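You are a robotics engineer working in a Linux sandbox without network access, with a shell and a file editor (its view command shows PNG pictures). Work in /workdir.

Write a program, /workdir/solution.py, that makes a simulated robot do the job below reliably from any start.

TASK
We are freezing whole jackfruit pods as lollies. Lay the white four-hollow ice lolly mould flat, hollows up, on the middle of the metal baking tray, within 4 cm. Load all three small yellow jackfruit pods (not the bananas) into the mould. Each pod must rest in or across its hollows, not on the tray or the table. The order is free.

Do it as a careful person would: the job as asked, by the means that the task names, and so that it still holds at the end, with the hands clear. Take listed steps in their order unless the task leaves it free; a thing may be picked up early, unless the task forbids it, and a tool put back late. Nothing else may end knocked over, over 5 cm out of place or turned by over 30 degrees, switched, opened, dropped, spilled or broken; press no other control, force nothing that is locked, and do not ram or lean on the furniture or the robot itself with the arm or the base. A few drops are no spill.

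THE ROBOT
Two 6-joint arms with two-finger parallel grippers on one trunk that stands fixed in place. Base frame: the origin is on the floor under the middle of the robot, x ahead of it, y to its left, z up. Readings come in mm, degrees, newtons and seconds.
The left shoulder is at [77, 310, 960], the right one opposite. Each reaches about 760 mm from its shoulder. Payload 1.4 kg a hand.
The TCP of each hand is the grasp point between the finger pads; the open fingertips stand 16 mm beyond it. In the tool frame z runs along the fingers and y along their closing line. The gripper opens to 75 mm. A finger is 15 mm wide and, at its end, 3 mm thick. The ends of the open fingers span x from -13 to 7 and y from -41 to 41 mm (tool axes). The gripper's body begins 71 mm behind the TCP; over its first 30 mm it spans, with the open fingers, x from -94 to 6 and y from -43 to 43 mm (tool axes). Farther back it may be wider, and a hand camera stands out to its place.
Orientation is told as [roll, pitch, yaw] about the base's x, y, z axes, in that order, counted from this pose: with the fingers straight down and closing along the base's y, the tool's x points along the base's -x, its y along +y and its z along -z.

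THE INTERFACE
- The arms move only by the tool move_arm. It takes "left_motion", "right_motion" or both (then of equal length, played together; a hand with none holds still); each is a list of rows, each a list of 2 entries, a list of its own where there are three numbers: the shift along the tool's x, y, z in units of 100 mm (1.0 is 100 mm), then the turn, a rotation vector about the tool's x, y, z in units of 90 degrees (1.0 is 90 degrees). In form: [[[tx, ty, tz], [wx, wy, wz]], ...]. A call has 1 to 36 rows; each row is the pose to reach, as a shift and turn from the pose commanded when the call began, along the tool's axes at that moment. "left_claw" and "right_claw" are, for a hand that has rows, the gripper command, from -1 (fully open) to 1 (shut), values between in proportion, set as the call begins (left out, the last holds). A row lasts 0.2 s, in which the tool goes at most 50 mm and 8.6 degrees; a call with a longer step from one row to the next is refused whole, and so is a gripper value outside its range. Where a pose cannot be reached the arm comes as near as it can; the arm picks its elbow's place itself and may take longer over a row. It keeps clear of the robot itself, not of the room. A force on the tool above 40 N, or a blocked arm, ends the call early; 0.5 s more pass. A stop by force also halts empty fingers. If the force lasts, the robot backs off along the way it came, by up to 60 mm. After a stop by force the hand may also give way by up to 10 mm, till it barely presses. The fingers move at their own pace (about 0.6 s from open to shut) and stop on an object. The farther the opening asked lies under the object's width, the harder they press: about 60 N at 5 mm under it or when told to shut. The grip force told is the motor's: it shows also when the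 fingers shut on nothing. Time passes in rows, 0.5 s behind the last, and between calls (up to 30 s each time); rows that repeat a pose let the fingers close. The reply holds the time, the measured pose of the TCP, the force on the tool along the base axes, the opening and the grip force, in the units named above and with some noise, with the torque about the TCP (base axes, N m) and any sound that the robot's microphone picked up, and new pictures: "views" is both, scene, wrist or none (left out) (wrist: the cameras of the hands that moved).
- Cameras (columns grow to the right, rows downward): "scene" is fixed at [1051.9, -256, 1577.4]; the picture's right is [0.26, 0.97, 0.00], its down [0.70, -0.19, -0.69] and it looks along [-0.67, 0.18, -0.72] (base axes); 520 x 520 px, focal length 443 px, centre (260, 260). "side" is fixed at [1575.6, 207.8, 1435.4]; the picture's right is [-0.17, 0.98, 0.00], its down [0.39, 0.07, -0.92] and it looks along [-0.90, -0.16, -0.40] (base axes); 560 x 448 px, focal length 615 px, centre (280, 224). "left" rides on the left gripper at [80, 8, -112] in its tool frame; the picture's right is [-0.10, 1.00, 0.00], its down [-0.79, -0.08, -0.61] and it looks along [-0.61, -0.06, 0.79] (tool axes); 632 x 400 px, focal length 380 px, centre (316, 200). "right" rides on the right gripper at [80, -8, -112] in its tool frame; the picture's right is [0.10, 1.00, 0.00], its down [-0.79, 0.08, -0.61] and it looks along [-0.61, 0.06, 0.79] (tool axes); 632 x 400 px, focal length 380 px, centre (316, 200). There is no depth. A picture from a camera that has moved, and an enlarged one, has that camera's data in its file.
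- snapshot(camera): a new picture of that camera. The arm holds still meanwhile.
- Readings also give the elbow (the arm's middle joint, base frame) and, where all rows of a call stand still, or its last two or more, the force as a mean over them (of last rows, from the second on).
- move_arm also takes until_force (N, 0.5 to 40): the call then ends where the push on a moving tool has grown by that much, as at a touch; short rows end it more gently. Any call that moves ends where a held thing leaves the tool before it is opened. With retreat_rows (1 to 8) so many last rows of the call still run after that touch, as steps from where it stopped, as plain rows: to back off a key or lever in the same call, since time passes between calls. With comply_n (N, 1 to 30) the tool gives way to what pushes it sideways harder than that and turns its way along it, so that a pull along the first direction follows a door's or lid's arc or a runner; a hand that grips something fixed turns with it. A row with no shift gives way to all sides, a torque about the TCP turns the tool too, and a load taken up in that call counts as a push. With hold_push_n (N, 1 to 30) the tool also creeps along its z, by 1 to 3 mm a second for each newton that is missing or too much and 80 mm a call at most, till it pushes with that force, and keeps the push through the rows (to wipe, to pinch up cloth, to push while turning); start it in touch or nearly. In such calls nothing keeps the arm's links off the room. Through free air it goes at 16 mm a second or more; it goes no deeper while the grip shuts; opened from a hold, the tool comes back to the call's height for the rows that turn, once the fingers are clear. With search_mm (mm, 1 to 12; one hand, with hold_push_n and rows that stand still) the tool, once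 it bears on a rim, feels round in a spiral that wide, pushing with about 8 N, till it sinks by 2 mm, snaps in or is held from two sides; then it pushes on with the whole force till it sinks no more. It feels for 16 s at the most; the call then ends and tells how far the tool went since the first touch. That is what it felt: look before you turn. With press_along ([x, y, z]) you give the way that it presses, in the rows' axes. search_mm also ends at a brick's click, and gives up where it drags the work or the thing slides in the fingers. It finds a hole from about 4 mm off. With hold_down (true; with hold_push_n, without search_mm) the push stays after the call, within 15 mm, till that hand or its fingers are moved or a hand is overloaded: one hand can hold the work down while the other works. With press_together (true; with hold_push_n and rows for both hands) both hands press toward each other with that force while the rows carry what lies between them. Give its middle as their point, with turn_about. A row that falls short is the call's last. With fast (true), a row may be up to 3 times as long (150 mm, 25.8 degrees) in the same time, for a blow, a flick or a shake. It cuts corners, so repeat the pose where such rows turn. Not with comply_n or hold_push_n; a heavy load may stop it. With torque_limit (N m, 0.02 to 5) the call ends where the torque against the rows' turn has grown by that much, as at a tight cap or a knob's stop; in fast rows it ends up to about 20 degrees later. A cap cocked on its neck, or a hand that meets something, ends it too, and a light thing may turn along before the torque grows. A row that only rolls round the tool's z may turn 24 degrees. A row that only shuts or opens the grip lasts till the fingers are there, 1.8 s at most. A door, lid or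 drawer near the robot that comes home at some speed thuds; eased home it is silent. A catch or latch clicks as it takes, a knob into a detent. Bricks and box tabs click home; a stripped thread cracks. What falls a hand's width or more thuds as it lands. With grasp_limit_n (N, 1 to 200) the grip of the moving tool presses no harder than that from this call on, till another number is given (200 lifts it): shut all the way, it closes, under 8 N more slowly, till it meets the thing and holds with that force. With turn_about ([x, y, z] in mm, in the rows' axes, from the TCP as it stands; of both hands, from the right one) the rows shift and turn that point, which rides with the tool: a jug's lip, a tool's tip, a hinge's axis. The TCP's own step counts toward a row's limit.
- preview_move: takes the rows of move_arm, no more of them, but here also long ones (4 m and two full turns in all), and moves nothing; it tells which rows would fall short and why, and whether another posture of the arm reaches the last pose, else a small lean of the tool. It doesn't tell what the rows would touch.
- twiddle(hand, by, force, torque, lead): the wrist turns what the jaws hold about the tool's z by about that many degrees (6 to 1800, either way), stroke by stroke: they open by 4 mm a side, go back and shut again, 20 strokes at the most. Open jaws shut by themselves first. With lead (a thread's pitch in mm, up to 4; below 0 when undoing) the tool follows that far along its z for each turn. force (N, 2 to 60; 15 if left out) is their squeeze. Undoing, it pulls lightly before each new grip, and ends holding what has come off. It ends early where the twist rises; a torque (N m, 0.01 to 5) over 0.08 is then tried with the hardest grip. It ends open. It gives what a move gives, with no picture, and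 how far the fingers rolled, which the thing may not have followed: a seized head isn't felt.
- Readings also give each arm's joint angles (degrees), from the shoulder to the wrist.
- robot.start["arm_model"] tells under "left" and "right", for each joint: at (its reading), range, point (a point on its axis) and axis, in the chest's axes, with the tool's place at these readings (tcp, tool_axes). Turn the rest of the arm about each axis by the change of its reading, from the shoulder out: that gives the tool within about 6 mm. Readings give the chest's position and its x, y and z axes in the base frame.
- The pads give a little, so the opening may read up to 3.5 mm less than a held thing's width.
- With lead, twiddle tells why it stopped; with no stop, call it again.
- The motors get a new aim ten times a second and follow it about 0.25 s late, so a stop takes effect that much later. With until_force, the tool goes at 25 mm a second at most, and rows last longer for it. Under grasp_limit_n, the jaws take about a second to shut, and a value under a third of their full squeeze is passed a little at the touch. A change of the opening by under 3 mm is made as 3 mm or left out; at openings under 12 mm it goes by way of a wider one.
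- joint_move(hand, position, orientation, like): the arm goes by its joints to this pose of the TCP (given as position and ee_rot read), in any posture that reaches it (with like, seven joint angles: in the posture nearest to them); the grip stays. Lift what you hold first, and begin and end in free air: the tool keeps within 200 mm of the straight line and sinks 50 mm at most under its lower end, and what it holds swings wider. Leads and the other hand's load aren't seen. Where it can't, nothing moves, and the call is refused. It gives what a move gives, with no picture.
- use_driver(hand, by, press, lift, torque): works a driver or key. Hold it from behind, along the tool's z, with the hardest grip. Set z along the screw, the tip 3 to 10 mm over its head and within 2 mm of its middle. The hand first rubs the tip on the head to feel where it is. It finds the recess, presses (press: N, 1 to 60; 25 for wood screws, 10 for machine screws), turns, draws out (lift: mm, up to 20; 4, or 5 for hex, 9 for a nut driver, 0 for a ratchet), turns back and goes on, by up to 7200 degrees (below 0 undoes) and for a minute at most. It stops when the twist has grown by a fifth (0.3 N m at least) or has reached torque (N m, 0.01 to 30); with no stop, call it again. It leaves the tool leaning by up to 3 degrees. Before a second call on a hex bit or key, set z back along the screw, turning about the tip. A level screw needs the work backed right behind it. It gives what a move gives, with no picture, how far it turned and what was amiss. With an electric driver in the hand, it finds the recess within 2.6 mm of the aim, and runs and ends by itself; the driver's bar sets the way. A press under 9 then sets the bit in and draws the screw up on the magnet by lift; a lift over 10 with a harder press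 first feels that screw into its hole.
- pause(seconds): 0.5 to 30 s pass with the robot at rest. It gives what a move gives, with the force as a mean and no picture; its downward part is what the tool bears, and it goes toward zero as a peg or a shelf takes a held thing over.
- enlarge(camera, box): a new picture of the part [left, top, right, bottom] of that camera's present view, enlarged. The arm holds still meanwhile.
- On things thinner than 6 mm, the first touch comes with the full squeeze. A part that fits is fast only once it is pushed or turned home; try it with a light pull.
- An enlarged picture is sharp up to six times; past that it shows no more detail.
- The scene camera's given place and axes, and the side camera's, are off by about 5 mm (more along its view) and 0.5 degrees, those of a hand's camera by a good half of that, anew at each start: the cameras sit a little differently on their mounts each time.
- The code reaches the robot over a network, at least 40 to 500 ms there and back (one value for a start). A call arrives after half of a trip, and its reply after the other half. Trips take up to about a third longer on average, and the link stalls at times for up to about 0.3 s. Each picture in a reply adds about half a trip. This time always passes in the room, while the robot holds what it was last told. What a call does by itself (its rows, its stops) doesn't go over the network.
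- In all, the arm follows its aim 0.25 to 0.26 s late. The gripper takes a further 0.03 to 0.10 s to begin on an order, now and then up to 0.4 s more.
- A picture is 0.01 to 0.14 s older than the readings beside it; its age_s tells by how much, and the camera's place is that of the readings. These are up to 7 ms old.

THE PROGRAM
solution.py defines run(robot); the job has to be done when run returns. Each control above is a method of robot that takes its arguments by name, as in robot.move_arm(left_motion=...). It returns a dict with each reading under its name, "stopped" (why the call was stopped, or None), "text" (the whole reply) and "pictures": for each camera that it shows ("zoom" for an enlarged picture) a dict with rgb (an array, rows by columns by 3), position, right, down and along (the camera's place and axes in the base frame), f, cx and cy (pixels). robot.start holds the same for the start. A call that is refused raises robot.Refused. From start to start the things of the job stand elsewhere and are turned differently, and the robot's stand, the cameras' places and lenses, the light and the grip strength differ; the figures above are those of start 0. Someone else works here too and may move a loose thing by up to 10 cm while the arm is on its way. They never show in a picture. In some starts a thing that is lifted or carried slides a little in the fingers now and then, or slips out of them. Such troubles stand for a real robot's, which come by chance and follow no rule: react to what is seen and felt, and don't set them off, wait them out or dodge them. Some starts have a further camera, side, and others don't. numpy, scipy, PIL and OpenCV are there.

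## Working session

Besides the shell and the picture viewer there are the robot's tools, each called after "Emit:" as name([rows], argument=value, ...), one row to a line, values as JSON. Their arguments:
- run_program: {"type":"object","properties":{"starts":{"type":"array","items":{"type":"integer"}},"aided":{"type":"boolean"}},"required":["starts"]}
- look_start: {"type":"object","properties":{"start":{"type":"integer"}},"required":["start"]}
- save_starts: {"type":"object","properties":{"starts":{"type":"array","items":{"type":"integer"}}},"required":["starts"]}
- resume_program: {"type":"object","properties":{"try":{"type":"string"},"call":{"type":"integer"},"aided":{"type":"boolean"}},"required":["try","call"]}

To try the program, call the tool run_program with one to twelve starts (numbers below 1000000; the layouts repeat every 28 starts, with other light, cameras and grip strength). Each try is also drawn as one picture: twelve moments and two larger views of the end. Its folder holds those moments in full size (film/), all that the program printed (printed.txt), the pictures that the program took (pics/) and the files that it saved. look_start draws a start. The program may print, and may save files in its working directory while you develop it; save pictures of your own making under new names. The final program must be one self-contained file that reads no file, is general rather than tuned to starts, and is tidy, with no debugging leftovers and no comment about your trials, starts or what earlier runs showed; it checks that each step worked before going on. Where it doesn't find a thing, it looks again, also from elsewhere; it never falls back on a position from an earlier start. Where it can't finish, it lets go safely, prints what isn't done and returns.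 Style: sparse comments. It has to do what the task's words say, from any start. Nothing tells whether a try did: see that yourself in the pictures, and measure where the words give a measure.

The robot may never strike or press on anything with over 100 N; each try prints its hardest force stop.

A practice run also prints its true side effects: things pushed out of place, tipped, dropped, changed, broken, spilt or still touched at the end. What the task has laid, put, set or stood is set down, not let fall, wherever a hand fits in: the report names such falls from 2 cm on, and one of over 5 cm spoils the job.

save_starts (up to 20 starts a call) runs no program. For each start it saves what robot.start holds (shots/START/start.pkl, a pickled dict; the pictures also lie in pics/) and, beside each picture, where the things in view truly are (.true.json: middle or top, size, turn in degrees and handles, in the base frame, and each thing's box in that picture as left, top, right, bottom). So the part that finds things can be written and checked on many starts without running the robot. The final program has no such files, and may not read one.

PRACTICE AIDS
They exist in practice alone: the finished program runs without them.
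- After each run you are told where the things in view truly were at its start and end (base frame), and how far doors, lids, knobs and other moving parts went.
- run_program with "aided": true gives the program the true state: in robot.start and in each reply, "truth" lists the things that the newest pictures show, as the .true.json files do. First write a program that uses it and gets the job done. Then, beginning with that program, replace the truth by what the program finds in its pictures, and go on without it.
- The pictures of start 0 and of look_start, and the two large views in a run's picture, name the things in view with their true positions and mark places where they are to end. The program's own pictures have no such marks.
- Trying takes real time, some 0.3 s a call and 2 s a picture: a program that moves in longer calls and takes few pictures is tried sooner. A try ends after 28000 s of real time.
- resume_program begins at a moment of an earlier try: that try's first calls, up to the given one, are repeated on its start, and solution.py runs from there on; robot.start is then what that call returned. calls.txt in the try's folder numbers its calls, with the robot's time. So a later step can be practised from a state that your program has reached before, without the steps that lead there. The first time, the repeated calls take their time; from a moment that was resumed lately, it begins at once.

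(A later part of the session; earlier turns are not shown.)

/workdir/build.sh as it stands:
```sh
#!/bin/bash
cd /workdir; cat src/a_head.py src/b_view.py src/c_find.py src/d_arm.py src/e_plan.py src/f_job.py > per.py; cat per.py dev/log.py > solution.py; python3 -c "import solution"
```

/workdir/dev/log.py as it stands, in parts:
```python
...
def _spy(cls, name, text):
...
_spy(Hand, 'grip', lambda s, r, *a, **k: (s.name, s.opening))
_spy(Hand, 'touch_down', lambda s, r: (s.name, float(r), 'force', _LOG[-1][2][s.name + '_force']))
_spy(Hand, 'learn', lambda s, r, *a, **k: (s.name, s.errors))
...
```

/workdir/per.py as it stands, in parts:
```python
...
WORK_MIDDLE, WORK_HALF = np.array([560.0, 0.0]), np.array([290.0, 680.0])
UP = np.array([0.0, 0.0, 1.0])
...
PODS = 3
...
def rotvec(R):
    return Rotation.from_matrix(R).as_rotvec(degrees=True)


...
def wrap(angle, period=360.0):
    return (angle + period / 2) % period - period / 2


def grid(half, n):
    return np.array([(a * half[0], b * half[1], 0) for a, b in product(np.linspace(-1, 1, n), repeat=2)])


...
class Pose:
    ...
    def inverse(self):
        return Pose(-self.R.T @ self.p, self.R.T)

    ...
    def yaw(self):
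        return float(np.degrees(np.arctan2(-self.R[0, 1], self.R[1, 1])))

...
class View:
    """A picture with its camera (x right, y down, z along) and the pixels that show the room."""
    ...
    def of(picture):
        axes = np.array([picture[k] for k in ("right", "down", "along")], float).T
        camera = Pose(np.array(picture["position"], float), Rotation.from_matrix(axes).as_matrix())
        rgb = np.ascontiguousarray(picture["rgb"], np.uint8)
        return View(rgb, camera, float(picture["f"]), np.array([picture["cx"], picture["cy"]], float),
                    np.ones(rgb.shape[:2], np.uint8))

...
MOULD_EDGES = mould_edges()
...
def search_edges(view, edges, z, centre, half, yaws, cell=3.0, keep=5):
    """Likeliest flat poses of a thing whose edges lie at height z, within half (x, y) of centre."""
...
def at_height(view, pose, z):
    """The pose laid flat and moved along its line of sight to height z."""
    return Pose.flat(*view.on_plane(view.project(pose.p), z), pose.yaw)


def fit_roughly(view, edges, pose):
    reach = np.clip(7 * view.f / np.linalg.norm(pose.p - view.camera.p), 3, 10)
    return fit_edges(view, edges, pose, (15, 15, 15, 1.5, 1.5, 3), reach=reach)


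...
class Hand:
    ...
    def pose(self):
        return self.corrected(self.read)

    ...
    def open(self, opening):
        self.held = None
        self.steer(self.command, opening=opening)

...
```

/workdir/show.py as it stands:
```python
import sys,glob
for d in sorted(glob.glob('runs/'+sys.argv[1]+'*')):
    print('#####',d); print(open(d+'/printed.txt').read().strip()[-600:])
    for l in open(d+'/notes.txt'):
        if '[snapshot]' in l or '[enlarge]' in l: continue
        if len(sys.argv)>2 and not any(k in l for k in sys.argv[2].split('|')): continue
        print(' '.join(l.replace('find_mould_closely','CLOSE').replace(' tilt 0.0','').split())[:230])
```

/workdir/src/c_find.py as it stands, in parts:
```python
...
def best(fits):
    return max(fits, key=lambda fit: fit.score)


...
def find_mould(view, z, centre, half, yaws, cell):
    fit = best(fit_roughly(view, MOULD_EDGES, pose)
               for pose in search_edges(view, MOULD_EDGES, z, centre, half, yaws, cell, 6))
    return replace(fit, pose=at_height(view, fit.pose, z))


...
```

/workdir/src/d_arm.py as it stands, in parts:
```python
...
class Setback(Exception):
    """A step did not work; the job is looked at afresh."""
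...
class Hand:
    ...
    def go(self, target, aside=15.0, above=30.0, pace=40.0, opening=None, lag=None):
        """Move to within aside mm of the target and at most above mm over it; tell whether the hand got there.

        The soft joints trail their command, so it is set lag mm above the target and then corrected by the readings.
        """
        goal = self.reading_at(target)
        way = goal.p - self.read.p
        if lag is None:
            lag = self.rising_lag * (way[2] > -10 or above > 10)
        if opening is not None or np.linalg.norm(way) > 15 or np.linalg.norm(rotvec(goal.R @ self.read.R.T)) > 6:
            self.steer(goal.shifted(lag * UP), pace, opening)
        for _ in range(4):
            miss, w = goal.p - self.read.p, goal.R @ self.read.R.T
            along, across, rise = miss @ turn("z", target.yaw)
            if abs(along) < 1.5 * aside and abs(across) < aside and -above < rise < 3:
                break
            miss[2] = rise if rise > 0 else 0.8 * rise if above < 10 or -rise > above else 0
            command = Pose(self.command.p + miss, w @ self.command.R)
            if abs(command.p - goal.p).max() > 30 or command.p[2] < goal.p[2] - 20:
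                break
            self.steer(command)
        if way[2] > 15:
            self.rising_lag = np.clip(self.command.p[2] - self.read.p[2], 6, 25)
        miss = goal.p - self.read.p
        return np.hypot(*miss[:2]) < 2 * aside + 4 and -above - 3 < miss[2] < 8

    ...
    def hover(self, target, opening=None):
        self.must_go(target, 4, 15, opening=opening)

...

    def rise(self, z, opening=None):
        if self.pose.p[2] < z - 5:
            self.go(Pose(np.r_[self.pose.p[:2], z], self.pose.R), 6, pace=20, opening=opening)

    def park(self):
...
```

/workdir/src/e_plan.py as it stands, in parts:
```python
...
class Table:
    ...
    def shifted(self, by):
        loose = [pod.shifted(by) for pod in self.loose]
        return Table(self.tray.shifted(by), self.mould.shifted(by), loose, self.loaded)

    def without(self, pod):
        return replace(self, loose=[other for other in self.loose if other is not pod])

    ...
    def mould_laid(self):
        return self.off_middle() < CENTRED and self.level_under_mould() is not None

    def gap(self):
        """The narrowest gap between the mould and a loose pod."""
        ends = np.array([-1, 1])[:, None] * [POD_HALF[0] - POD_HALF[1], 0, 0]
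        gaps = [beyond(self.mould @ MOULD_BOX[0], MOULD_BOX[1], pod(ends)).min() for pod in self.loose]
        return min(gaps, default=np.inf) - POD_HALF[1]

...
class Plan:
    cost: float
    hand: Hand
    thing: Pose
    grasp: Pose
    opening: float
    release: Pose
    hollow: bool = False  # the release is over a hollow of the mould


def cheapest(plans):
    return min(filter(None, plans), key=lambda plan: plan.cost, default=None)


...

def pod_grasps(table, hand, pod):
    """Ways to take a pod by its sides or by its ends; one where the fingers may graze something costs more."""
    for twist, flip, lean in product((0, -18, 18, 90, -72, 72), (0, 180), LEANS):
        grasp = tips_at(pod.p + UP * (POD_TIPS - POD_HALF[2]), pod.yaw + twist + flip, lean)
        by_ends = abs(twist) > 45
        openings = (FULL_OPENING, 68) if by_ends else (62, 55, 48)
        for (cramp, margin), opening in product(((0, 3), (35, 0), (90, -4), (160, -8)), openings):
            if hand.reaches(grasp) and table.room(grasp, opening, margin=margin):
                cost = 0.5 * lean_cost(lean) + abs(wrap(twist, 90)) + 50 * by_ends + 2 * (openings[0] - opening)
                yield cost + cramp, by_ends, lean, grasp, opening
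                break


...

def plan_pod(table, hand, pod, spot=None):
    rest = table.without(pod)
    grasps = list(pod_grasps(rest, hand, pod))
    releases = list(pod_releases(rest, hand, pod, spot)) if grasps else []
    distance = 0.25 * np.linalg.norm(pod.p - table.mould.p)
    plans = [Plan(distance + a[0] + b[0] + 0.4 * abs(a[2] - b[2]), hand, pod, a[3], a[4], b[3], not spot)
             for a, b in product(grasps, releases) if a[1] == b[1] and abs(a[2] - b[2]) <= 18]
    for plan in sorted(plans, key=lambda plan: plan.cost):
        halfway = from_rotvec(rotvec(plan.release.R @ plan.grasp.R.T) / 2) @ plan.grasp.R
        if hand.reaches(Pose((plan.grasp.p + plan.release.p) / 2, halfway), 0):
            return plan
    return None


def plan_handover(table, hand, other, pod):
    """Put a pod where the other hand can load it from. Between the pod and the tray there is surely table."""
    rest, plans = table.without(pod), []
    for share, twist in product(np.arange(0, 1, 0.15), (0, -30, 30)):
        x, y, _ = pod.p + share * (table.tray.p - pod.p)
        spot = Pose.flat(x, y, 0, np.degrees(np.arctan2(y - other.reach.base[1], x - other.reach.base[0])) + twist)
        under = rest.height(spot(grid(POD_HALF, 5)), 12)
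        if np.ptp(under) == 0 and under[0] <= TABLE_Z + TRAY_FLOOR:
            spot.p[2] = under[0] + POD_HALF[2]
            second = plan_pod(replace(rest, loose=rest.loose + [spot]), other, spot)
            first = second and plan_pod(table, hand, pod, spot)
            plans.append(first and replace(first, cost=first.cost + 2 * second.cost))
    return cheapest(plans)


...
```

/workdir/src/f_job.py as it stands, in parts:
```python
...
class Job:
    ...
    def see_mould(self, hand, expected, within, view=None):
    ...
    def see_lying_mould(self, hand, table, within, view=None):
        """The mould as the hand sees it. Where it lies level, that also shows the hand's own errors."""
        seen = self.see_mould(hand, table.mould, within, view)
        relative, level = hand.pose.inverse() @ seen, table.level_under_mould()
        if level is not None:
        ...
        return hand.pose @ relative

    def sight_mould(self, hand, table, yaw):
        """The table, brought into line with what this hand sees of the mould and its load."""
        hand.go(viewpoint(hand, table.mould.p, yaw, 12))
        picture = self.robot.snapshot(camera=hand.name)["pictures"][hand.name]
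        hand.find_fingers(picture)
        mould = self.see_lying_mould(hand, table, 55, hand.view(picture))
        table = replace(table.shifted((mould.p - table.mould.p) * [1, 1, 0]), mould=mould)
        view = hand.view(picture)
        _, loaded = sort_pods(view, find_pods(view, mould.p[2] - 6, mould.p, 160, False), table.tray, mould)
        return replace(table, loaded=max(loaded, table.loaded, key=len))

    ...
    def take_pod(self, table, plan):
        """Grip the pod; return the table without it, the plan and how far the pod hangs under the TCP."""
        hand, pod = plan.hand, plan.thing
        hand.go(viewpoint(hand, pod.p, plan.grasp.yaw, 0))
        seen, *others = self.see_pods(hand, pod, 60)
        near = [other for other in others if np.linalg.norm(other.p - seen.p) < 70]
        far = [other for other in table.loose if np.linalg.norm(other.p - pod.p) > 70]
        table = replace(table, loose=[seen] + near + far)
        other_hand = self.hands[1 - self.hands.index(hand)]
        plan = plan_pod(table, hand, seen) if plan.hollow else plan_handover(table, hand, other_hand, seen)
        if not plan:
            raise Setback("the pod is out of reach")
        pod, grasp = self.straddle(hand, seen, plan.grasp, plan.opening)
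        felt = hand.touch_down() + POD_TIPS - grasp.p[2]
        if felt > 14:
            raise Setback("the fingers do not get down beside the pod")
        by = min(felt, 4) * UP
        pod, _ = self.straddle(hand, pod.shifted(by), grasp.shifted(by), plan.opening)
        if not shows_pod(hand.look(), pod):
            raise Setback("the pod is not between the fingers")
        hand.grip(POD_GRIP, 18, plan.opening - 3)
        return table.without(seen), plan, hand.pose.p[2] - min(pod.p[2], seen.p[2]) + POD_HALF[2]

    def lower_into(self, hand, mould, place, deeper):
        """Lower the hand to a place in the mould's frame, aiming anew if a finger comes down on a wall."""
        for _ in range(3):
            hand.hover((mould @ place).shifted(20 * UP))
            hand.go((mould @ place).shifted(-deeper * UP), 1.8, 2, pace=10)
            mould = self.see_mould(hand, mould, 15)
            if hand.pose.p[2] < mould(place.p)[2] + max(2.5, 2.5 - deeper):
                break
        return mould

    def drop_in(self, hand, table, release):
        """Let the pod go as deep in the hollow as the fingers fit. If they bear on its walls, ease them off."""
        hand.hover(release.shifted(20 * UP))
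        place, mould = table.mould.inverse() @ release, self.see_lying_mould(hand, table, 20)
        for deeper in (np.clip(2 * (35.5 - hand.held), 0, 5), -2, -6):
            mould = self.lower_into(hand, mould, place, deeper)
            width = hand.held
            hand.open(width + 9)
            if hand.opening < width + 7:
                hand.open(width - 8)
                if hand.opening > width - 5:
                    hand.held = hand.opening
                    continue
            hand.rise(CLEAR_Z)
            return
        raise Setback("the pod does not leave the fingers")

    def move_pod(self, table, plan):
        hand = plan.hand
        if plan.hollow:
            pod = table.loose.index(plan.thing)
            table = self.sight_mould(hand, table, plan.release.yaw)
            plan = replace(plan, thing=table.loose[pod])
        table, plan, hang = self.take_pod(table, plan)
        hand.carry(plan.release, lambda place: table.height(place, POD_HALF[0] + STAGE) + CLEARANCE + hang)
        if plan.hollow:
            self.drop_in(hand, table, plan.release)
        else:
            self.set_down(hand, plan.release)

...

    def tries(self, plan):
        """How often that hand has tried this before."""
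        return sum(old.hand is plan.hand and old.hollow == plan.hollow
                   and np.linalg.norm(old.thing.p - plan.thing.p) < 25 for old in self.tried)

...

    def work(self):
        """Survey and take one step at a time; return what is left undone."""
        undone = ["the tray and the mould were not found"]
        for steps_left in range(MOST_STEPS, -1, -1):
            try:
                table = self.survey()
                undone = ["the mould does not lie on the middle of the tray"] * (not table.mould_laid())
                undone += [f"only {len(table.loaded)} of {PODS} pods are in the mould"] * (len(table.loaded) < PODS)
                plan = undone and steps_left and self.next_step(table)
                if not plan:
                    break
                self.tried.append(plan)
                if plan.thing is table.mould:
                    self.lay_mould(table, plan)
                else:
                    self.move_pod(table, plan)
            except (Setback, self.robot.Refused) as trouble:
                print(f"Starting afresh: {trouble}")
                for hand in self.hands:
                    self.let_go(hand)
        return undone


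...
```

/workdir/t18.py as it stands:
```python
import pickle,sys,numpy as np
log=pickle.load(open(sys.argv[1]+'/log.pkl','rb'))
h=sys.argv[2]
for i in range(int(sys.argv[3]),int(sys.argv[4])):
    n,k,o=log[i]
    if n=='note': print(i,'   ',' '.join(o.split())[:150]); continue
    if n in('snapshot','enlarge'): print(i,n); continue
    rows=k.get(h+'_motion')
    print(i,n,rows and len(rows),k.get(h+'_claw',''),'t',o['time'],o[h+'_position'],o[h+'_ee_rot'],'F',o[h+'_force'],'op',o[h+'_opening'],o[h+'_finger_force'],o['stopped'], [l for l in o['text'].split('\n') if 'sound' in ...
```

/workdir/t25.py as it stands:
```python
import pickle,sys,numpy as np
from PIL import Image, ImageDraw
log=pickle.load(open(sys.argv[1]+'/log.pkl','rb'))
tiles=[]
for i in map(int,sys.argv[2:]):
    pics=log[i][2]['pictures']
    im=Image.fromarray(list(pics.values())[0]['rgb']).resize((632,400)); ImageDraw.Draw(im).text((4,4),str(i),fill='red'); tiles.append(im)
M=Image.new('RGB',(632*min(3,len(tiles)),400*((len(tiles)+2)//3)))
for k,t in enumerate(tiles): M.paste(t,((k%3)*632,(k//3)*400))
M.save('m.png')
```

```bash
cd /workdir && python3 show.py 012_start12 'survey|touch|grip|open r|open l|RAISED|SHORT|next_step|FAULT' | grep -v "^Starting\|^While" | cut -c1-150 | tail -22;  i=$(grep "SHORT" runs/012_start12/notes.txt | tail -4 | head -1 | cut -d' ' -f1); python3 t18.py runs/012_start12 right $((i-9)) $((i+3)) | cut -c1-150; grep -n "find_mould " runs/012_start12/notes.txt | head -4;  grep "find_mould " runs/012_start12/notes.txt | sed -n 11,12p; python3 t25.py runs/012_start12 5 10
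```

```text
371 go RAISED Setback('the right hand lost what it held')
372 move_pod RAISED Setback('the right hand lost what it held')
386 survey ===== off 28.8 loose 2 loaded [[7.0, -31.0, -7.0]] rel [ 2.2 -0.3]
387 next_step POD right cost 98 grasp [ 515.1 -206.3 820.8] yaw -46.5 tilt 3.0 o62 release [540.4 -69.7 843.8] yaw -0.6 tilt 21.0 True
407 touch_down right 814.4 force [-1.0, 0.0, 5.7]
419 grip right 33.1
440 go right [540.1 -84.6 838. ] yaw -0.4 tilt 18.2 miss [1.2 1.9 9.7] open 33.1 lag -26.7 SHORT
443 go right [541.3 -86.7 861.3] yaw -0.7 tilt 18.2 miss [ 0. 4. -13.6] open 33.1 lag -26.7 SHORT
444 move_pod RAISED Setback('the right hand did not get to its place')
445 go right [541.3 -82.7 858.9] yaw 0.0 tilt 18.7 miss [ 0. 0. -11.2] open 33.1 lag -26.7 SHORT
446 FAULT armed pod 5 of 5
447 go right [541.3 -82.7 858.9] yaw 0.0 tilt 18.7 miss [ 0. 0. -11.2] open 33.1 lag -26.7 SHORT
448 FAULT armed pod 4 of 5
449 go right [541.3 -82.7 858.9] yaw 0.0 tilt 18.7 miss [ 0. 0. -11.2] open 33.1 lag -26.7 SHORT
451 open right 75.0 74.5
465 survey ===== off 28.9 loose 1 loaded [[3.0, -88.0, -11.0], [7.0, -31.0, -6.0]] rel [2.1 0.2]
466 next_step POD left cost 167 grasp [417.9 280.1 821.1] yaw 83.0 tilt 6.0 o62 release [540.9 52.5 843.8] yaw -0.4 tilt 24.0 True
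486 touch_down left 813.8 force [-0.4, 0.6, 7.0]
498 grip left 32.2
525 open left 41.2 35.6
527 open left 24.2 23.8
542 survey ===== off 28.9 loose 0 loaded [[-3.0, 89.0, -10.0], [3.0, -87.0, -11.0], [7.0, -31.0, -7.0]] rel [2.1 0.1]
434     find_mould_closely [550.5 6.4 827.9] yaw -0.4 tilt 0.3 agree 0.82 seen 0.59 0.0s
435     learn right [ 2.9 0.9 -1.8 0.8]
436     go right [540.1 -84.6 862.8] yaw -0.4 tilt 18.2 miss [-3.1 3.3 10.1] open 33.1 lag -4.9
437 move_arm 4  t 282.4 [540.3, -81.6, 852.0] [3.4, -20.7, -3.2] F [0.9, 1.0, 2.8] op 33.1 6.6 None []
438 move_arm 1  t 283.3 [540.9, -82.3, 851.4] [3.2, -20.8, -2.6] F [-0.9, 0.2, 6.0] op 33.1 6.8 None []
439 move_arm 1  t 284.3 [541.1, -82.4, 851.1] [3.3, -20.9, -2.5] F [6.8, 2.7, 9.0] op 33.1 6.3 None []
440     go right [540.1 -84.6 838. ] yaw -0.4 tilt 18.2 miss [1.2 1.9 9.7] open 33.1 lag -26.7 SHORT
441 snapshot
442     find_mould_closely [552.4 4.3 827.8] yaw -0.7 tilt 0.2 agree 0.79 seen 0.50 0.0s
443     go right [541.3 -86.7 861.3] yaw -0.7 tilt 18.2 miss [ 0. 4. -13.6] open 33.1 lag -26.7 SHORT
444     move_pod RAISED Setback('the right hand did not get to its place')
445     go right [541.3 -82.7 858.9] yaw 0.0 tilt 18.7 miss [ 0. 0. -11.2] open 33.1 lag -26.7 SHORT
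8:9 find_mould [569.7 427.5 826. ] yaw 0.2 tilt 0.0 agree 0.67 seen 0.71 0.8s
10:11 find_mould [569.5 427.6 826. ] yaw 0.2 tilt 0.0 agree 0.72 seen 0.71 0.1s
24:27 find_mould [569.7 427.6 826. ] yaw 0.1 tilt 0.0 agree 0.69 seen 0.71 0.8s
26:29 find_mould [569.5 427.6 826. ] yaw 0.2 tilt 0.0 agree 0.71 seen 0.71 0.1s
99 find_mould [569.9 367.3 826. ] yaw -179.9 tilt 0.0 agree 0.58 seen 0.93 0.7s
101 find_mould [569.7 367.1 826. ] yaw 0.1 tilt 0.0 agree 0.83 seen 0.91 0.1s
```

View /workdir/m.png

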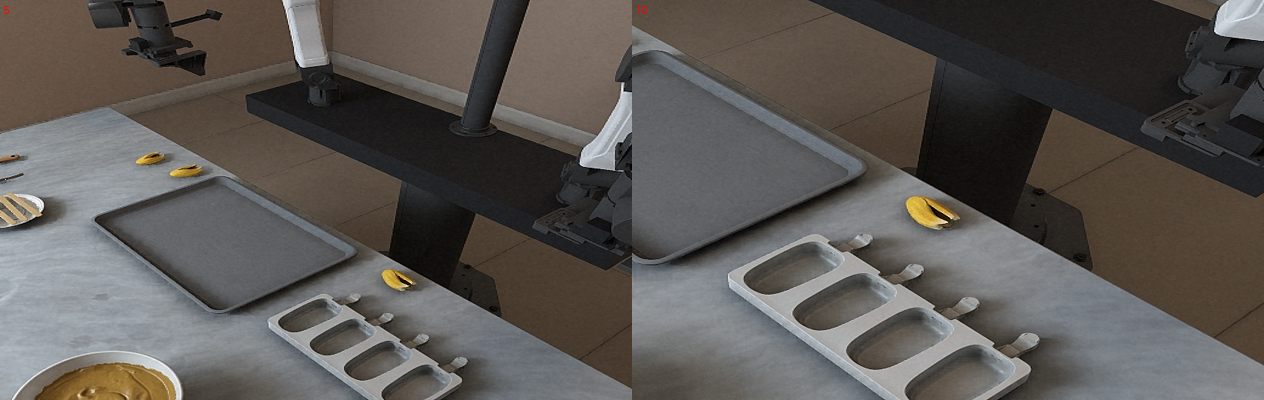

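```bash
cd /workdir && for s in 3 19 8; do python3 show.py 012_start$s 'survey|touch|grip|RAISED|SHORT|next_step|FAULT at' | grep -v "^Starting\|^While\|move_pod\|lay_mould" | sed 's/release //; s/next_step //; s/survey ===== //; s/force.*//' | cut -c1-135 | sed -n '1p;8,70p'; done
```

```text
##### runs/012_start3
61 grip left 18.4
73 FAULT at [574.9 419.8 861.1]
77 go RAISED Setback('the left hand lost what it held')
92 off 384.9 loose 3 loaded [] rel [ 98.1 369.2]
93 MOULD left cost 25 grasp [581.6 416.5 827.3] yaw -6.9 tilt 24.0 o48 [490. 46.9 831.3] yaw -0.1 tilt 24.0 False
112 grip left 18.2
170 off 29.2 loose 3 loaded [] rel [1.8 0. ]
171 POD left cost 94 grasp [377.1 305.8 820.5] yaw 80.4 o62 [498.5 77.2 843.6] yaw -1.3 tilt 15.0 True
191 touch_down left 816.3 
203 grip left 32.6
222 FAULT at [476.9 110.8 862.4]
226 go RAISED Setback('the left hand lost what it held')
241 off 28.9 loose 2 loaded [[-34.0, 57.0, 13.0]] rel [ 2.1 -0. ]
242 POD right cost 103 grasp [ 395.7 -185.4 821.3] yaw -15.1 tilt 9.0 o62 [494.2 16.4 843.7] yaw -1.2 tilt 27.0 True
263 touch_down right 814.0 
275 grip right 35.6
320 off 28.9 loose 1 loaded [[-34.0, 57.0, 14.0], [9.0, -31.0, -11.0]] rel [ 2.1 -0.1]
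321 POD right cost 115 grasp [ 417. -276.5 820.5] yaw 9.5 o62 [496.1 -44.7 843.6] yaw -1.2 tilt 15.0 True
341 touch_down right 813.6 
353 grip right 33.6
372 FAULT at [476.1 -69.6 864.8]
376 go RAISED Setback('the right hand lost what it held')
391 off 28.9 loose 1 loaded [[-34.0, 57.0, 14.0], [9.0, -31.0, -13.0]] rel [ 2.1 -0.3]
392 POD right cost 134 grasp [ 486.5 -107.3 825.1] yaw 89.4 tilt 6.0 o75.0 [495.3 -44.7 842.5] yaw -79.2 True
410 go right [ 483. -101.5 824.8] yaw 3.1 tilt 3.0 miss [-0.3 2.2 17.6] open 53.8 lag -32.8 SHORT
412 touch_down right 843.2 
427 off 28.8 loose 1 loaded [[-34.0, 57.0, 14.0], [10.0, -31.0, -12.0]] rel [ 2.1 -0.2]
428 POD right cost 164 grasp [ 486.7 -107.3 825.1] yaw 90.3 tilt 6.0 o75.0 [495.2 -44.7 842.5] yaw -79.3 True
446 go right [ 483.9 -101.3 824.8] yaw 2.7 tilt 3.0 miss [ 0.2 2.5 18.8] open 55.8 lag -34.9 SHORT
448 touch_down right 844.2 
463 off 28.8 loose 1 loaded [[-34.0, 57.0, 14.0], [9.0, -31.0, -10.0]] rel [ 2.2 -0.2]
464 POD right cost 194 grasp [ 486.7 -107.3 825.1] yaw 90.2 tilt 6.0 o75.0 [495.3 -44.7 842.5] yaw -79.2 True
482 go right [ 484. -101.4 824.8] yaw 2.7 tilt 3.0 miss [-2. 2.7 18. ] open 54.0 lag -33.1 SHORT
484 touch_down right 843.7 
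499 off 28.9 loose 1 loaded [[-34.0, 57.0, 14.0], [9.0, -31.0, -12.0]] rel [ 2.1 -0.2]
500 POD right cost 224 grasp [ 486.6 -107.2 825.1] yaw 89.1 tilt 6.0 o75.0 [495.2 -44.7 842.5] yaw -79.3 True
518 go right [ 484.4 -102.1 824.8] yaw 2.7 tilt 3.0 miss [-3.1 2.6 17.4] open 56.0 lag -32.2 SHORT
520 touch_down right 843.4 
535 off 28.9 loose 1 loaded [[-34.0, 57.0, 14.0], [9.0, -31.0, -11.0]] rel [ 2.1 -0.2]
536 POD left cost 237 grasp [ 476. -105.1 824.7] yaw -1.1 tilt 42.0 o55 [491.6 -44.5 843.5] yaw -1.3 tilt 33.0 True
559 touch_down left 826.3 
588 off 31.0 loose 1 loaded [[-34.0, 57.0, 13.0], [9.0, -31.0, -11.0]] rel [0.4 4. ]
589 POD left cost 224 grasp [485.4 -93.7 824.7] yaw -91.0 tilt 42.0 o75.0 [489.1 -31.8 843.6] yaw -80.9 tilt 30.0 True
610 touch_down left 822.8 
624 grip left 42.2
628 go RAISED Setback('the left hand lost what it held')
643 off 31.3 loose 1 loaded [[-34.0, 57.0, 14.0], [9.0, -32.0, -8.0]] rel [0.2 4. ]
644 POD left cost 254 grasp [482.8 -87.7 824.7] yaw -90.2 tilt 42.0 o75.0 [488. -28.3 843.6] yaw -81.2 tilt 30.0 True
665 touch_down left 823.6 
682 grip left 45.2
684 go RAISED Setback('the left hand lost what it held')
699 off 32.0 loose 1 loaded [[-34.0, 56.0, 14.0], [9.0, -31.0, -8.0]] rel [-0.3 5. ]
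700 POD right cost 226 grasp [479.1 -97. 824.8] yaw -7.9 tilt 3.0 o62 [487.9 -30.7 843.6] yaw -3.7 tilt 15.0 True
720 touch_down right 818.3 
732 grip right 44.6
736 go RAISED Setback('the right hand lost what it held')
751 off 32.0 loose 1 loaded [[-34.0, 56.0, 14.0], [9.0, -31.0, -9.0]] rel [-0.2 5.1]
752 POD left cost 257 grasp [479.9 -79. 824.7] yaw -93.9 tilt 42.0 o75.0 [492.5 -19.9 843.3] yaw -93.7 tilt 36.0 True
775 off 32.1 loose 1 loaded [[-34.0, 56.0, 14.0], [9.0, -31.0, -8.0]] rel [-0.3 5.1]
776 POD right cost 274 grasp [479.2 -89.6 824.5] yaw 85.5 o75.0 [491.5 -34.2 843.7] yaw 86.2 tilt 18.0 True
796 touch_down right 820.6 
808 grip right 55.2
841 off 32.2 loose 0 loaded [[-34.0, 56.0, 14.0], [-2.0, -95.0, 8.0], [9.0, -31.0, -9.0]] rel [-0.5 5.1]
##### runs/012_start19
115 touch_down left 815.7 
128 grip left 32.0
138 FAULT at [553.9 205.5 853.4]
142 go RAISED Setback('the left hand lost what it held')
158 off 26.5 loose 3 loaded [] rel [4.8 3.9]
159 POD left cost 132 grasp [560.8 211.4 821.7] yaw 53.4 tilt 18.0 o62 [635.9 97.5 843.3] yaw -11.9 tilt 36.0 True
188 off 26.5 loose 3 loaded [] rel [4.8 3.8]
189 POD left cost 168 grasp [648. 240.6 820.7] yaw 43.0 tilt 42.0 o62 [640.1 95.6 843. ] yaw 0.1 tilt 39.0 True
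209 touch_down left 816.2 
221 grip left 31.8
247 go left [638.9 92.2 838. ] yaw 0.0 tilt 39.1 miss [ 5.6 -2.4 7.5] open 31.8 lag -21.8 SHORT
275 off 26.3 loose 2 loaded [[-0.0, 89.0, 9.0]] rel [5. 3.6]
276 POD right cost 172 grasp [ 533.8 -236. 821.7] yaw -13.5 tilt 27.0 o62 [634.4 -28.7 842.4] yaw 12.1 tilt 45.0 True
296 touch_down right 817.1 
308 grip right 35.0
317 FAULT at [ 556.4 -176.9 863.8]
321 go RAISED Setback('the right hand lost what it held')
337 off 26.2 loose 2 loaded [[-0.0, 89.0, 9.0]] rel [5.1 3.6]
338 POD right cost 180 grasp [ 574.4 -236.7 821.6] yaw 47.7 tilt 30.0 o62 [634. -28.9 842. ] yaw 12.2 tilt 48.0 True
359 touch_down right 817.0 
372 grip right 35.6
379 FAULT at [ 587. -198.7 851.4]
383 go RAISED Setback('the right hand lost what it held')
398 off 26.2 loose 2 loaded [[-0.0, 89.0, 9.0]] rel [5. 3.6]
399 POD right cost 191 grasp [ 553.1 -330.3 821.7] yaw 9.2 tilt 27.0 o62 [634.5 -28.8 842.4] yaw 12.2 tilt 45.0 True
419 touch_down right 816.9 
432 grip right 33.9
487 off 25.5 loose 1 loaded [[0.0, 89.0, 8.0], [3.0, -32.0, 9.0]] rel [5.6 3.5]
488 POD right cost 266 grasp [ 580.9 -202.9 821.5] yaw 32.2 tilt 33.0 o55 [642. -87.2 842.7] yaw 1.0 tilt 42.0 True
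508 touch_down right 821.0 
522 grip right 36.9
524 go RAISED Setback('the right hand lost what it held')
539 off 25.6 loose 1 loaded [[0.0, 89.0, 9.0], [3.0, -32.0, 8.0]] rel [5.6 3.7]
540 POD right cost 261 grasp [ 583.2 -200.2 821.8] yaw 8.8 tilt 21.0 o62 [637.4 -92.7 843. ] yaw 13.2 tilt 39.0 True
560 touch_down right 821.1 
573 grip right 38.0
576 go RAISED Setback('the right hand lost what it held')
591 off 25.6 loose 1 loaded [[-0.0, 89.0, 9.0], [3.0, -32.0, 9.0]] rel [5.6 3.8]
592 POD right cost 291 grasp [ 584. -202.5 821.8] yaw 8.6 tilt 21.0 o62 [636.3 -95.2 843. ] yaw 12.9 tilt 39.0 True
612 touch_down right 820.9 
623 grip right 36.3
626 go RAISED Setback('the right hand lost what it held')
641 off 25.3 loose 1 loaded [[0.0, 89.0, 9.0], [3.0, -32.0, 8.0]] rel [ 7.1 -3.3]
642 POD right cost 365 grasp [ 580.5 -208.9 820.7] yaw 25.9 tilt 42.0 o55 [638.2 -95.9 842.7] yaw 0.4 tilt 42.0 True
664 touch_down right 816.9 
680 grip right 54.0
719 off 25.7 loose 0 loaded [[-26.0, -93.0, -65.0], [-0.0, 89.0, 9.0], [4.0, -32.0, 9.0]] rel [5.6 4. ]
##### runs/012_start8
102 off 301.4 loose 3 loaded [] rel [ -1.3 299.4]
103 MOULD left cost 47 grasp [511.8 260.2 826.8] yaw -0.5 tilt 36.0 o48 [518.2 -39.3 830.8] yaw 0.8 tilt 36.0 False
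122 grip left 18.0
183 off 26.2 loose 3 loaded [] rel [4.8 0.3]
184 POD right cost 87 grasp [ 431.7 -340.2 820.5] yaw -12.3 o62 [ 533.2 -133.9 843.6] yaw 0.1 tilt 15.0 True
204 touch_down right 815.0 
216 grip right 35.0
265 off 26.4 loose 2 loaded [[8.0, -31.0, -5.0]] rel [ 4.6 -0.3]
266 POD right cost 112 grasp [ 452.5 -430.8 820.5] yaw 10.9 o62 [ 534.1 -195.2 843.5] yaw 0.1 tilt 12.0 True
286 touch_down right 815.9 
298 grip right 33.4
347 off 26.2 loose 1 loaded [[6.0, -91.0, -1.0], [8.0, -31.0, -3.0]] rel [ 4.8 -0.5]
348 POD right cost 114 grasp [400.6 150. 821.6] yaw 80.1 tilt 30.0 o62 [531.6 -74. 843.8] yaw 0.0 tilt 21.0 True
372 touch_down right 823.4 
387 grip right 31.9
425 go RAISED Setback('the right arm stopped: stopped in row 3 (right hand): the held thing left the tool; the commanded pose is now th
440 off 25.9 loose 0 loaded [[-2.0, 30.0, -11.0], [6.0, -92.0, -2.0], [8.0, -31.0, -5.0]] rel [ 5.6 -5. ]
```

```bash
cd /workdir && cat > t28.py <<'EOF'
import pickle,numpy as np
from per import *
log=pickle.load(open('runs/012_start12/log.pkl','rb'))
for i,c,h,yaws,cell in ((5,WORK_MIDDLE,WORK_HALF,range(0,360,5),3.),(10,np.array([569.7,427.5]),70,np.r_[-6:7:3,174:187:3],2.)):
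    v=View.of(list(log[i][2]['pictures'].values())[0])
    for p in search_edges(v,MOULD_EDGES,826,c,h,yaws,cell,6):
        f=fit_roughly(v,MOULD_EDGES,p); print(p.p,p.yaw.__round__(),'->',at_height(v,f.pose,826).p.round(),round(f.pose.p[2]),round(f.agree,2),round(f.seen,2))
    print()
EOF
python3 t28.py
```

```text
[575. 366. 826.] 180 -> [570. 367. 826.] 822 0.56 0.93
[575. 366. 826.] 0 -> [576. 367. 826.] 822 0.57 0.89
[575. 309. 826.] 0 -> [577. 307. 826.] 823 0.39 1.0
[575. 309. 826.] 180 -> [570. 307. 826.] 826 0.4 1.0
[572. 423. 826.] 0 -> [570. 428. 826.] 822 0.67 0.71
[575. 423. 826.] 180 -> [576. 428. 826.] 831 0.31 0.72

[573.7 367.5 826. ] 0 -> [576. 367. 826.] 823 0.54 0.9
[573.7 367.5 826. ] 180 -> [570. 367. 826.] 821 0.5 0.93
[571.7 425.5 826. ] 0 -> [570. 428. 826.] 822 0.69 0.71
[573.7 427.5 826. ] 180 -> [569. 429. 826.] 827 0.37 0.74
[543.7 367.5 826. ] 0 -> [544. 367. 826.] 819 0.28 0.99
[569.7 485.5 826. ] 3 -> [569. 488. 826.] 823 0.49 0.48
```

```bash
cd /workdir && python3 - <<'EOF'
def sub(f, a, b):
    s=open(f).read(); assert s.count(a)==1,(f,a,s.count(a)); open(f,'w').write(s.replace(a,b))
sub('src/c_find.py','''    fit = best(fit_roughly(view, MOULD_EDGES, pose)
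               for pose in search_edges(view, MOULD_EDGES, z, centre, half, yaws, cell, 6))
''','''    fit = best(fit_roughly(view, MOULD_EDGES, pose @ Pose(step))
               for pose in search_edges(view, MOULD_EDGES, z, centre, half, yaws, cell, 6) for step in grid((5, 3), 3))
''')
sub('src/d_arm.py','''        if opening is not None or np.linalg.norm(way) > 15 or np.linalg.norm(rotvec(goal.R @ self.read.R.T)) > 6:
''','''        far = np.linalg.norm(way) > 15 or np.linalg.norm(rotvec(goal.R @ self.read.R.T)) > 6
        if far or opening is not None or self.command.p[2] < min(goal.p[2], self.read.p[2]) - 12:
''')
sub('src/d_arm.py','if abs(along) < 1.5 * aside and','if abs(along) < max(1.5 * aside, 3.5) and')
s=open('src/f_job.py').read()
a=s.index('    def lower_into'); b=s.index('    def move_pod')
s=s[:a]+'''    def lower_into(self, hand, mould, place, deeper):
        """Lower the hand to a place in the mould's frame, aiming anew if a finger comes down on a wall."""
        for _ in range(3):
            target = mould @ place
            hand.hover(target.shifted(22 * UP))
            hand.go(target.shifted(8 * UP), 1.2, 2.5, pace=10)
            hand.go(target.shifted(-deeper * UP), 1.8, 2)
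            mould = self.see_mould(hand, mould, 15)
            if hand.pose.p[2] < target.p[2] + max(2.5, 2.5 - deeper):
                break
        return mould

    def drop_in(self, hand, table, release):
        """Let the pod go as deep in the hollow as the fingers fit.

        They open till they bear on its walls, so they ease off before they rise; shutting then shows they are empty.
        """
        hand.hover(release.shifted(22 * UP))
        place, mould = table.mould.inverse() @ release, self.see_lying_mould(hand, table, 20)
        for deeper in (np.clip(2 * (35 - hand.held), 0, 4), -2, -6):
            mould = self.lower_into(hand, mould, place, deeper)
            hand.open(hand.held + 8)
            hand.open(hand.opening - 5)
            hand.rise(hand.pose.p[2] + 18)
            if hand.empty():
                return
        raise Setback("the pod does not leave the fingers")

'''+s[b:]
open('src/f_job.py','w').write(s)
sub('src/d_arm.py','''    def rise(self, z, opening=None):
        if self.pose.p[2] < z - 5:
            self.go(Pose(np.r_[self.pose.p[:2], z], self.pose.R), 6, pace=20, opening=opening)
''','''    def empty(self):
        self.open(12)
        self.held = self.opening if self.opening > 17 else None
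        return not self.held

    def rise(self, z):
        if self.pose.p[2] < z - 5:
            self.go(Pose(np.r_[self.pose.p[:2], z], self.pose.R), 6, pace=20)
''')
sub('src/f_job.py','''        mould = self.see_lying_mould(hand, table, 55, hand.view(picture))
        table = replace(table.shifted((mould.p - table.mould.p) * [1, 1, 0]), mould=mould)
''','''        mould = self.see_lying_mould(hand, table, np.inf, hand.view(picture))
        offset = (mould.p - table.mould.p) * [1, 1, 0]
        moved = np.linalg.norm(offset) > 55  # more than the cameras can disagree
        table = replace(table if moved else table.shifted(offset), mould=mould)
''')
# memory of failed grasps
sub('src/e_plan.py','''    hollow: bool = False  # the release is over a hollow of the mould
''','''    hollow: bool = False  # the release is over a hollow of the mould
    failed: tuple = ()  # yaws of the grasps that were tried on this pod before
''')
sub('src/e_plan.py','''def pod_grasps(table, hand, pod):
    """Ways to take a pod by its sides or by its ends; one where the fingers may graze something costs more."""''','''def pod_grasps(table, hand, pod, failed):
    """Ways to take a pod by its sides or by its ends; one that may graze something or has failed costs more."""''')
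sub('src/e_plan.py','''                yield cost + cramp, by_ends''','''                cost += sum(max(0, 35 - abs(wrap(grasp.yaw - yaw, 180))) for yaw in failed)
                yield cost + cramp, by_ends''')
sub('src/e_plan.py','''def plan_pod(table, hand, pod, spot=None):
    rest = table.without(pod)
    grasps = list(pod_grasps(rest, hand, pod))''','''def plan_pod(table, hand, pod, failed=(), spot=None):
    rest = table.without(pod)
    grasps = list(pod_grasps(rest, hand, pod, failed))''')
sub('src/e_plan.py','b[3], not spot)','b[3], not spot, failed)')
sub('src/e_plan.py','def plan_handover(table, hand, other, pod):','def plan_handover(table, hand, other, pod, failed):')
sub('src/e_plan.py','plan_pod(table, hand, pod, spot)','plan_pod(table, hand, pod, failed, spot)')
sub('src/f_job.py','''        other_hand = self.hands[1 - self.hands.index(hand)]
        plan = plan_pod(table, hand, seen) if plan.hollow else plan_handover(table, hand, other_hand, seen)
        if not plan:
            raise Setback("the pod is out of reach")
''','''        if plan.hollow:
            plan = plan_pod(table, hand, seen, plan.failed)
        else:
            plan = plan_handover(table, hand, self.hands[1 - self.hands.index(hand)], seen, plan.failed)
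        if not plan:
            raise Setback("the pod is out of reach")
        self.tried[-1].grasp = plan.grasp
''')
s=open('src/f_job.py').read()
a=s.index('    def tries(self'); b=s.index('    def work(self')
s=s[:a]+'''    def tried_at(self, thing):
        return [plan for plan in self.tried if np.linalg.norm(plan.thing.p - thing.p) < 25]

    def tries(self, plan):
        return sum(old.hand is plan.hand and old.hollow == plan.hollow for old in self.tried_at(plan.thing))

    def next_step(self, table):
        """The mould first, then a pod, if need be by way of the other hand; what fails again and again waits."""
        movers = self.hands if not table.mould_laid() or table.gap() < 14 else []
        pods = [(pod, [old.grasp.yaw for old in self.tried_at(pod)]) for pod in table.loose if len(table.loaded) < PODS]
        pairs = (self.hands, self.hands[::-1])
        waiting = []
        for plans in ((plan_mould(table, hand) for hand in movers),
                      (plan_pod(table, hand, *pod) for hand, pod in product(self.hands, pods)),
                      (plan_handover(table, *hands, *pod) for hands, pod in product(pairs, pods))):
            plan = cheapest(replace(plan, cost=plan.cost + 25 * self.tries(plan)) for plan in plans if plan)
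            if plan and self.tries(plan) < 3:
                return plan
            waiting.append(plan)
        return min(filter(None, waiting), key=self.tries, default=None)

'''+s[b:]
open('src/f_job.py','w').write(s)
sub('dev/log.py',"_spy(Hand, 'touch_down'","_spy(Hand, 'empty', lambda s, r: (s.name, r, s.opening))\n_spy(Hand, 'touch_down'")
EOF
./build.sh; cat t22.py | head -30; time python3 t22.py | tail -8
```

```text
import pickle,json,numpy as np,time
from per import *
from multiprocessing import Pool
def one(i):
    s=pickle.load(open(f'shots/{i}/start.pkl','rb'))
    T={t['name']:t for t in json.load(open(f'shots/{i}/pics/000_scene.true.json'))['things']}
    o=f'{i:2}'
    for cam in('scene','side'):
        if cam not in s['pictures']: continue
        v=View.of(s['pictures'][cam]); tr=np.array(T['baking tray']['centre'])+[0,0,9]; m=tr+[39,350,8]
        t=time.process_time(); f=find_tray(v.greys_only(),WORK_MIDDLE,WORK_HALF,range(-90,90,3),3.0); t=time.process_time()-t
        g=find_mould(v,826,WORK_MIDDLE,WORK_HALF,range(0,360,5),3.0)
        o+=f' | {cam} tray {np.round(f.pose.p-tr)[:2].astype(int)} {f.agree:.2f} {t:.1f}s mould {np.round(g.pose.p-m)[:2].astype(int)} {g.agree:.2f} pods {len(find_pods(v,810.5,WORK_MIDDLE,WORK_HALF))}'
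    return o
with Pool(4) as p: print('\n'.join(p.map(one,range(40))))
32 | scene tray [6 7] 0.62 1.9s mould [8 6] 0.74 pods 3 | side tray [-7 -5] 0.73 2.0s mould [-7 -1] 0.72 pods 0
33 | scene tray [-1 -3] 0.58 1.8s mould [ 0 -1] 0.88 pods 3 | side tray [-2  2] 0.70 1.9s mould [0 0] 0.79 pods 3
34 | scene tray [-8 -3] 0.66 2.0s mould [-5 -8] 0.83 pods 3 | side tray [ -8 -13] 0.59 1.9s mould [-7 -1] 0.75 pods 3
35 | scene tray [7 3] 0.78 1.9s mould [11 -1] 0.77 pods 3 | side tray [-4  5] 0.65 2.0s mould [2 9] 0.70 pods 3
36 | scene tray [-2 10] 0.55 1.9s mould [-1  8] 0.76 pods 3 | side tray [ 1 -4] 0.81 1.8s mould [ 1 -7] 0.64 pods 3
37 | scene tray [2 7] 0.70 1.9s mould [1 1] 0.74 pods 3 | side tray [-1 36] 0.66 1.9s mould [ 1 -1] 0.73 pods 3
38 | scene tray [-4  6] 0.69 1.9s mould [-4  6] 0.73 pods 3 | side tray [ 0 -3] 0.65 1.8s mould [ 1 -5] 0.76 pods 3
39 | scene tray [-3 -1] 0.72 1.9s mould [-2 -1] 0.80 pods 3 | side tray [12 -1] 0.71 1.9s mould [11 -3] 0.81 pods 3
real	2m18.306s
user	4m19.349s
sys	0m3.074s
```

```bash
cd /workdir && sed -i 's/hand.rise(hand.pose.p\[2\] + 18)/hand.rise(hand.pose.p[2] + 25)/' src/f_job.py && ./build.sh && (cat dev/faults.py; echo "SALT=1; CHANCE={'pod':0.5,'mould':0.5}") >> solution.py && python3 -c "import solution"
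```

```text
(no output)
```

Emit:
run_program(starts=[12,24,3,22,34,9], aided=true)

```text
start 12: the program ran to its end; ended at 310 s after 210 calls; force stops 0; side effects: none; picture: runs/013_start12/film.png
truly, at the start (base frame, mm): ice lolly mould middle [551.0, 350.0, 813.0], turned -90.0 degrees; tray top [530.0, 0.0, 804.0], turned -90.0 degrees; jackfruit pod middle [439.0, -237.0, 810.0], turned 0.0 degrees; jackfruit pod middle [418.0, 261.0, 810.0], turned -90.0 degrees; jackfruit pod middle [459.0, -330.0, 811.0], turned 0.0 degrees; baking tray middle [530.0, 0.0, 809.0], turned -90.0 degrees
truly, at the end (base frame, mm): ice lolly mould middle [531.0, 10.0, 817.0], turned -90.0 degrees; tray top [530.0, 0.0, 804.0], turned -90.0 degrees; jackfruit pod middle [554.0, -80.0, 816.0], turned 7.0 degrees; jackfruit pod middle [543.0, 40.0, 815.0], turned -168.0 degrees; jackfruit pod middle [552.0, -21.0, 816.0], turned -13.0 degrees
truly, parts that move: cutlery drawer slides from 0 (shut) to 340 (open) mm: 0 at the start, 0 to 0 on the way, 0 at the end; dial turns from 0 (shut) to 355 (open) degrees: 0 at the start, 0 to 0 on the way, 0 at the end; linen drawer slides from 0 (shut) to 340 (open) mm: 0 at the start, 0 to 0 on the way, 0 at the end
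Starting afresh: the pod is not between the fingers
Starting afresh: the right hand lost what it held
Done: the mould is on the tray with all three pods in it.

start 24: the program ran to its end; ended at 296 s after 211 calls; force stops 0; side effects: none; picture: runs/013_start24/film.png
truly, at the start (base frame, mm): ice lolly mould middle [551.0, 400.0, 813.0], turned -90.0 degrees; tray top [530.0, 50.0, 804.0], turned -90.0 degrees; jackfruit pod middle [439.0, -187.0, 810.0], turned 0.0 degrees; jackfruit pod middle [418.0, 311.0, 810.0], turned -90.0 degrees; jackfruit pod middle [459.0, -280.0, 811.0], turned 0.0 degrees; baking tray middle [530.0, 50.0, 809.0], turned -90.0 degrees; linen drawer middle [607.0, -145.0, 698.0], slid to 0.0 (shut 0.0, open 340.0)
truly, at the end (base frame, mm): ice lolly mould middle [533.0, 66.0, 817.0], turned -91.0 degrees; tray top [530.0, 56.0, 804.0], turned -90.0 degrees; jackfruit pod middle [554.0, 36.0, 816.0], turned 3.0 degrees; jackfruit pod middle [544.0, 94.0, 815.0], turned -169.0 degrees; jackfruit pod middle [556.0, -30.0, 817.0], turned -18.0 degrees
truly, parts that move: linen drawer slides from 0 (shut) to 340 (open) mm: 0 at the start, 0 to 0 on the way, 0 at the end; cutlery drawer slides from 0 (shut) to 340 (open) mm: 0 at the start, 0 to 0 on the way, 0 at the end; dial turns from 0 (shut) to 355 (open) degrees: 0 at the start, 0 to 0 on the way, 0 at the end
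Starting afresh: the right hand lost what it held
Done: the mould is on the tray with all three pods in it.

start 3: the program ran to its end; ended at 187 s after 141 calls; force stops 0; side effects: jackfruit pod was let fall 2 cm into its place; picture: runs/013_start3/film.png
truly, at the start (base frame, mm): ice lolly mould middle [501.0, 400.0, 813.0], turned -90.0 degrees; tray top [480.0, 50.0, 804.0], turned -90.0 degrees; jackfruit pod middle [389.0, -187.0, 810.0], turned 0.0 degrees; jackfruit pod middle [368.0, 311.0, 810.0], turned -90.0 degrees; jackfruit pod middle [409.0, -280.0, 811.0], turned 0.0 degrees; baking tray middle [480.0, 50.0, 809.0], turned -90.0 degrees; linen drawer middle [557.0, -145.0, 698.0], slid to 0.0 (shut 0.0, open 340.0)
truly, at the end (base frame, mm): ice lolly mould middle [485.0, 51.0, 817.0], turned -91.0 degrees; tray top [480.0, 50.0, 804.0], turned -90.0 degrees; jackfruit pod middle [499.0, -36.0, 822.0], turned 5.0 degrees; jackfruit pod middle [483.0, 109.0, 840.0], turned -159.0 degrees; jackfruit pod middle [506.0, 19.0, 816.0], turned -13.0 degrees
truly, parts that move: linen drawer slides from 0 (shut) to 340 (open) mm: 0 at the start, 0 to 0 on the way, 0 at the end; cutlery drawer slides from 0 (shut) to 340 (open) mm: 0 at the start, 0 to 0 on the way, 0 at the end; dial turns from 0 (shut) to 355 (open) degrees: 0 at the start, 0 to 0 on the way, 0 at the end
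Starting afresh: the left hand lost what it held
Starting afresh: the right hand lost what it held
Done: the mould is on the tray with all three pods in it.

start 22: the program ran to its end; ended at 283 s after 223 calls; force stops 0; side effects: none; picture: runs/013_start22/film.png
truly, at the start (base frame, mm): ice lolly mould middle [601.0, 200.0, 813.0], turned -90.0 degrees; tray top [580.0, -150.0, 804.0], turned -90.0 degrees; jackfruit pod middle [489.0, -387.0, 810.0], turned 0.0 degrees; jackfruit pod middle [468.0, 111.0, 810.0], turned -90.0 degrees; jackfruit pod middle [509.0, -480.0, 811.0], turned 0.0 degrees; baking tray middle [580.0, -150.0, 809.0], turned -90.0 degrees
truly, at the end (base frame, mm): ice lolly mould middle [584.0, -153.0, 817.0], turned -89.0 degrees; tray top [580.0, -151.0, 804.0], turned -90.0 degrees; jackfruit pod middle [604.0, -182.0, 816.0], turned 8.0 degrees; jackfruit pod middle [590.0, -124.0, 815.0], turned -168.0 degrees; jackfruit pod middle [604.0, -245.0, 816.0], turned -10.0 degrees
truly, parts that move: cutlery drawer slides from 0 (shut) to 340 (open) mm: 0 at the start, 0 to 0 on the way, 0 at the end; dial turns from 0 (shut) to 355 (open) degrees: 0 at the start, 0 to 0 on the way, 0 at the end; linen drawer slides from 0 (shut) to 340 (open) mm: 0 at the start, 0 to 0 on the way, 0 at the end
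Starting afresh: the mould is not where it was
Starting afresh: the left hand lost what it held
Starting afresh: the right hand lost what it held
Done: the mould is on the tray with all three pods in it.

start 34: the program ran to its end; ended at 455 s after 336 calls; force stops 0; side effects: pod was dropped, not set down; jackfruit pod was let fall 6 cm into its place; picture: runs/013_start34/film.png
truly, at the start (base frame, mm): ice lolly mould middle [651.0, 200.0, 813.0], turned -90.0 degrees; tray top [630.0, -150.0, 804.0], turned -90.0 degrees; jackfruit pod middle [539.0, -387.0, 810.0], turned 0.0 degrees; jackfruit pod middle [518.0, 111.0, 810.0], turned -90.0 degrees; jackfruit pod middle [559.0, -480.0, 811.0], turned 0.0 degrees; baking tray middle [630.0, -150.0, 809.0], turned -90.0 degrees
truly, at the end (base frame, mm): ice lolly mould middle [638.0, -152.0, 817.0], turned -89.0 degrees; tray top [630.0, -150.0, 804.0], turned -90.0 degrees; jackfruit pod middle [650.0, -217.0, 839.0], turned -10.0 degrees; jackfruit pod middle [644.0, -123.0, 815.0], turned -169.0 degrees; jackfruit pod middle [645.0, -184.0, 817.0], turned 15.0 degrees
truly, parts that move: cutlery drawer slides from 0 (shut) to 340 (open) mm: 0 at the start, 0 to 0 on the way, 0 at the end; dial turns from 0 (shut) to 355 (open) degrees: 0 at the start, 0 to 0 on the way, 0 at the end; linen drawer slides from 0 (shut) to 340 (open) mm: 0 at the start, 0 to 0 on the way, 0 at the end
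Starting afresh: the right hand lost what it held
Starting afresh: the right hand lost what it held
Starting afresh: the right hand's grip missed
Starting afresh: the right hand lost what it held
Not done: only 2 of 3 pods are in the mould

start 9: the program ran to its end; ended at 383 s after 284 calls; force stops 0; side effects: none; picture: runs/013_start9/film.png
truly, at the start (base frame, mm): ice lolly mould middle [551.0, 350.0, 813.0], turned -90.0 degrees; tray top [530.0, 0.0, 804.0], turned -90.0 degrees; jackfruit pod middle [439.0, -237.0, 810.0], turned 0.0 degrees; jackfruit pod middle [418.0, 261.0, 810.0], turned -90.0 degrees; jackfruit pod middle [459.0, -330.0, 811.0], turned 0.0 degrees; baking tray middle [530.0, 0.0, 809.0], turned -90.0 degrees; linen drawer middle [607.0, -195.0, 698.0], slid to 0.0 (shut 0.0, open 340.0)
truly, at the end (base frame, mm): ice lolly mould middle [532.0, 35.0, 817.0], turned -90.0 degrees; tray top [530.0, 0.0, 804.0], turned -90.0 degrees; jackfruit pod middle [537.0, -61.0, 821.0], turned -7.0 degrees; jackfruit pod middle [542.0, 64.0, 815.0], turned -171.0 degrees; jackfruit pod middle [552.0, 4.0, 816.0], turned -9.0 degrees
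truly, parts that move: linen drawer slides from 0 (shut) to 340 (open) mm: 0 at the start, 0 to 0 on the way, 0 at the end; cutlery drawer slides from 0 (shut) to 340 (open) mm: 0 at the start, 0 to 0 on the way, 0 at the end; dial turns from 0 (shut) to 355 (open) degrees: 0 at the start, 0 to 0 on the way, 0 at the end
Starting afresh: the left hand lost what it held
Starting afresh: the right hand lost what it held
Starting afresh: the right hand lost what it held
Starting afresh: the right hand lost what it held
Starting afresh: the right hand lost what it held
Not done: the mould does not lie on the middle of the tray
```

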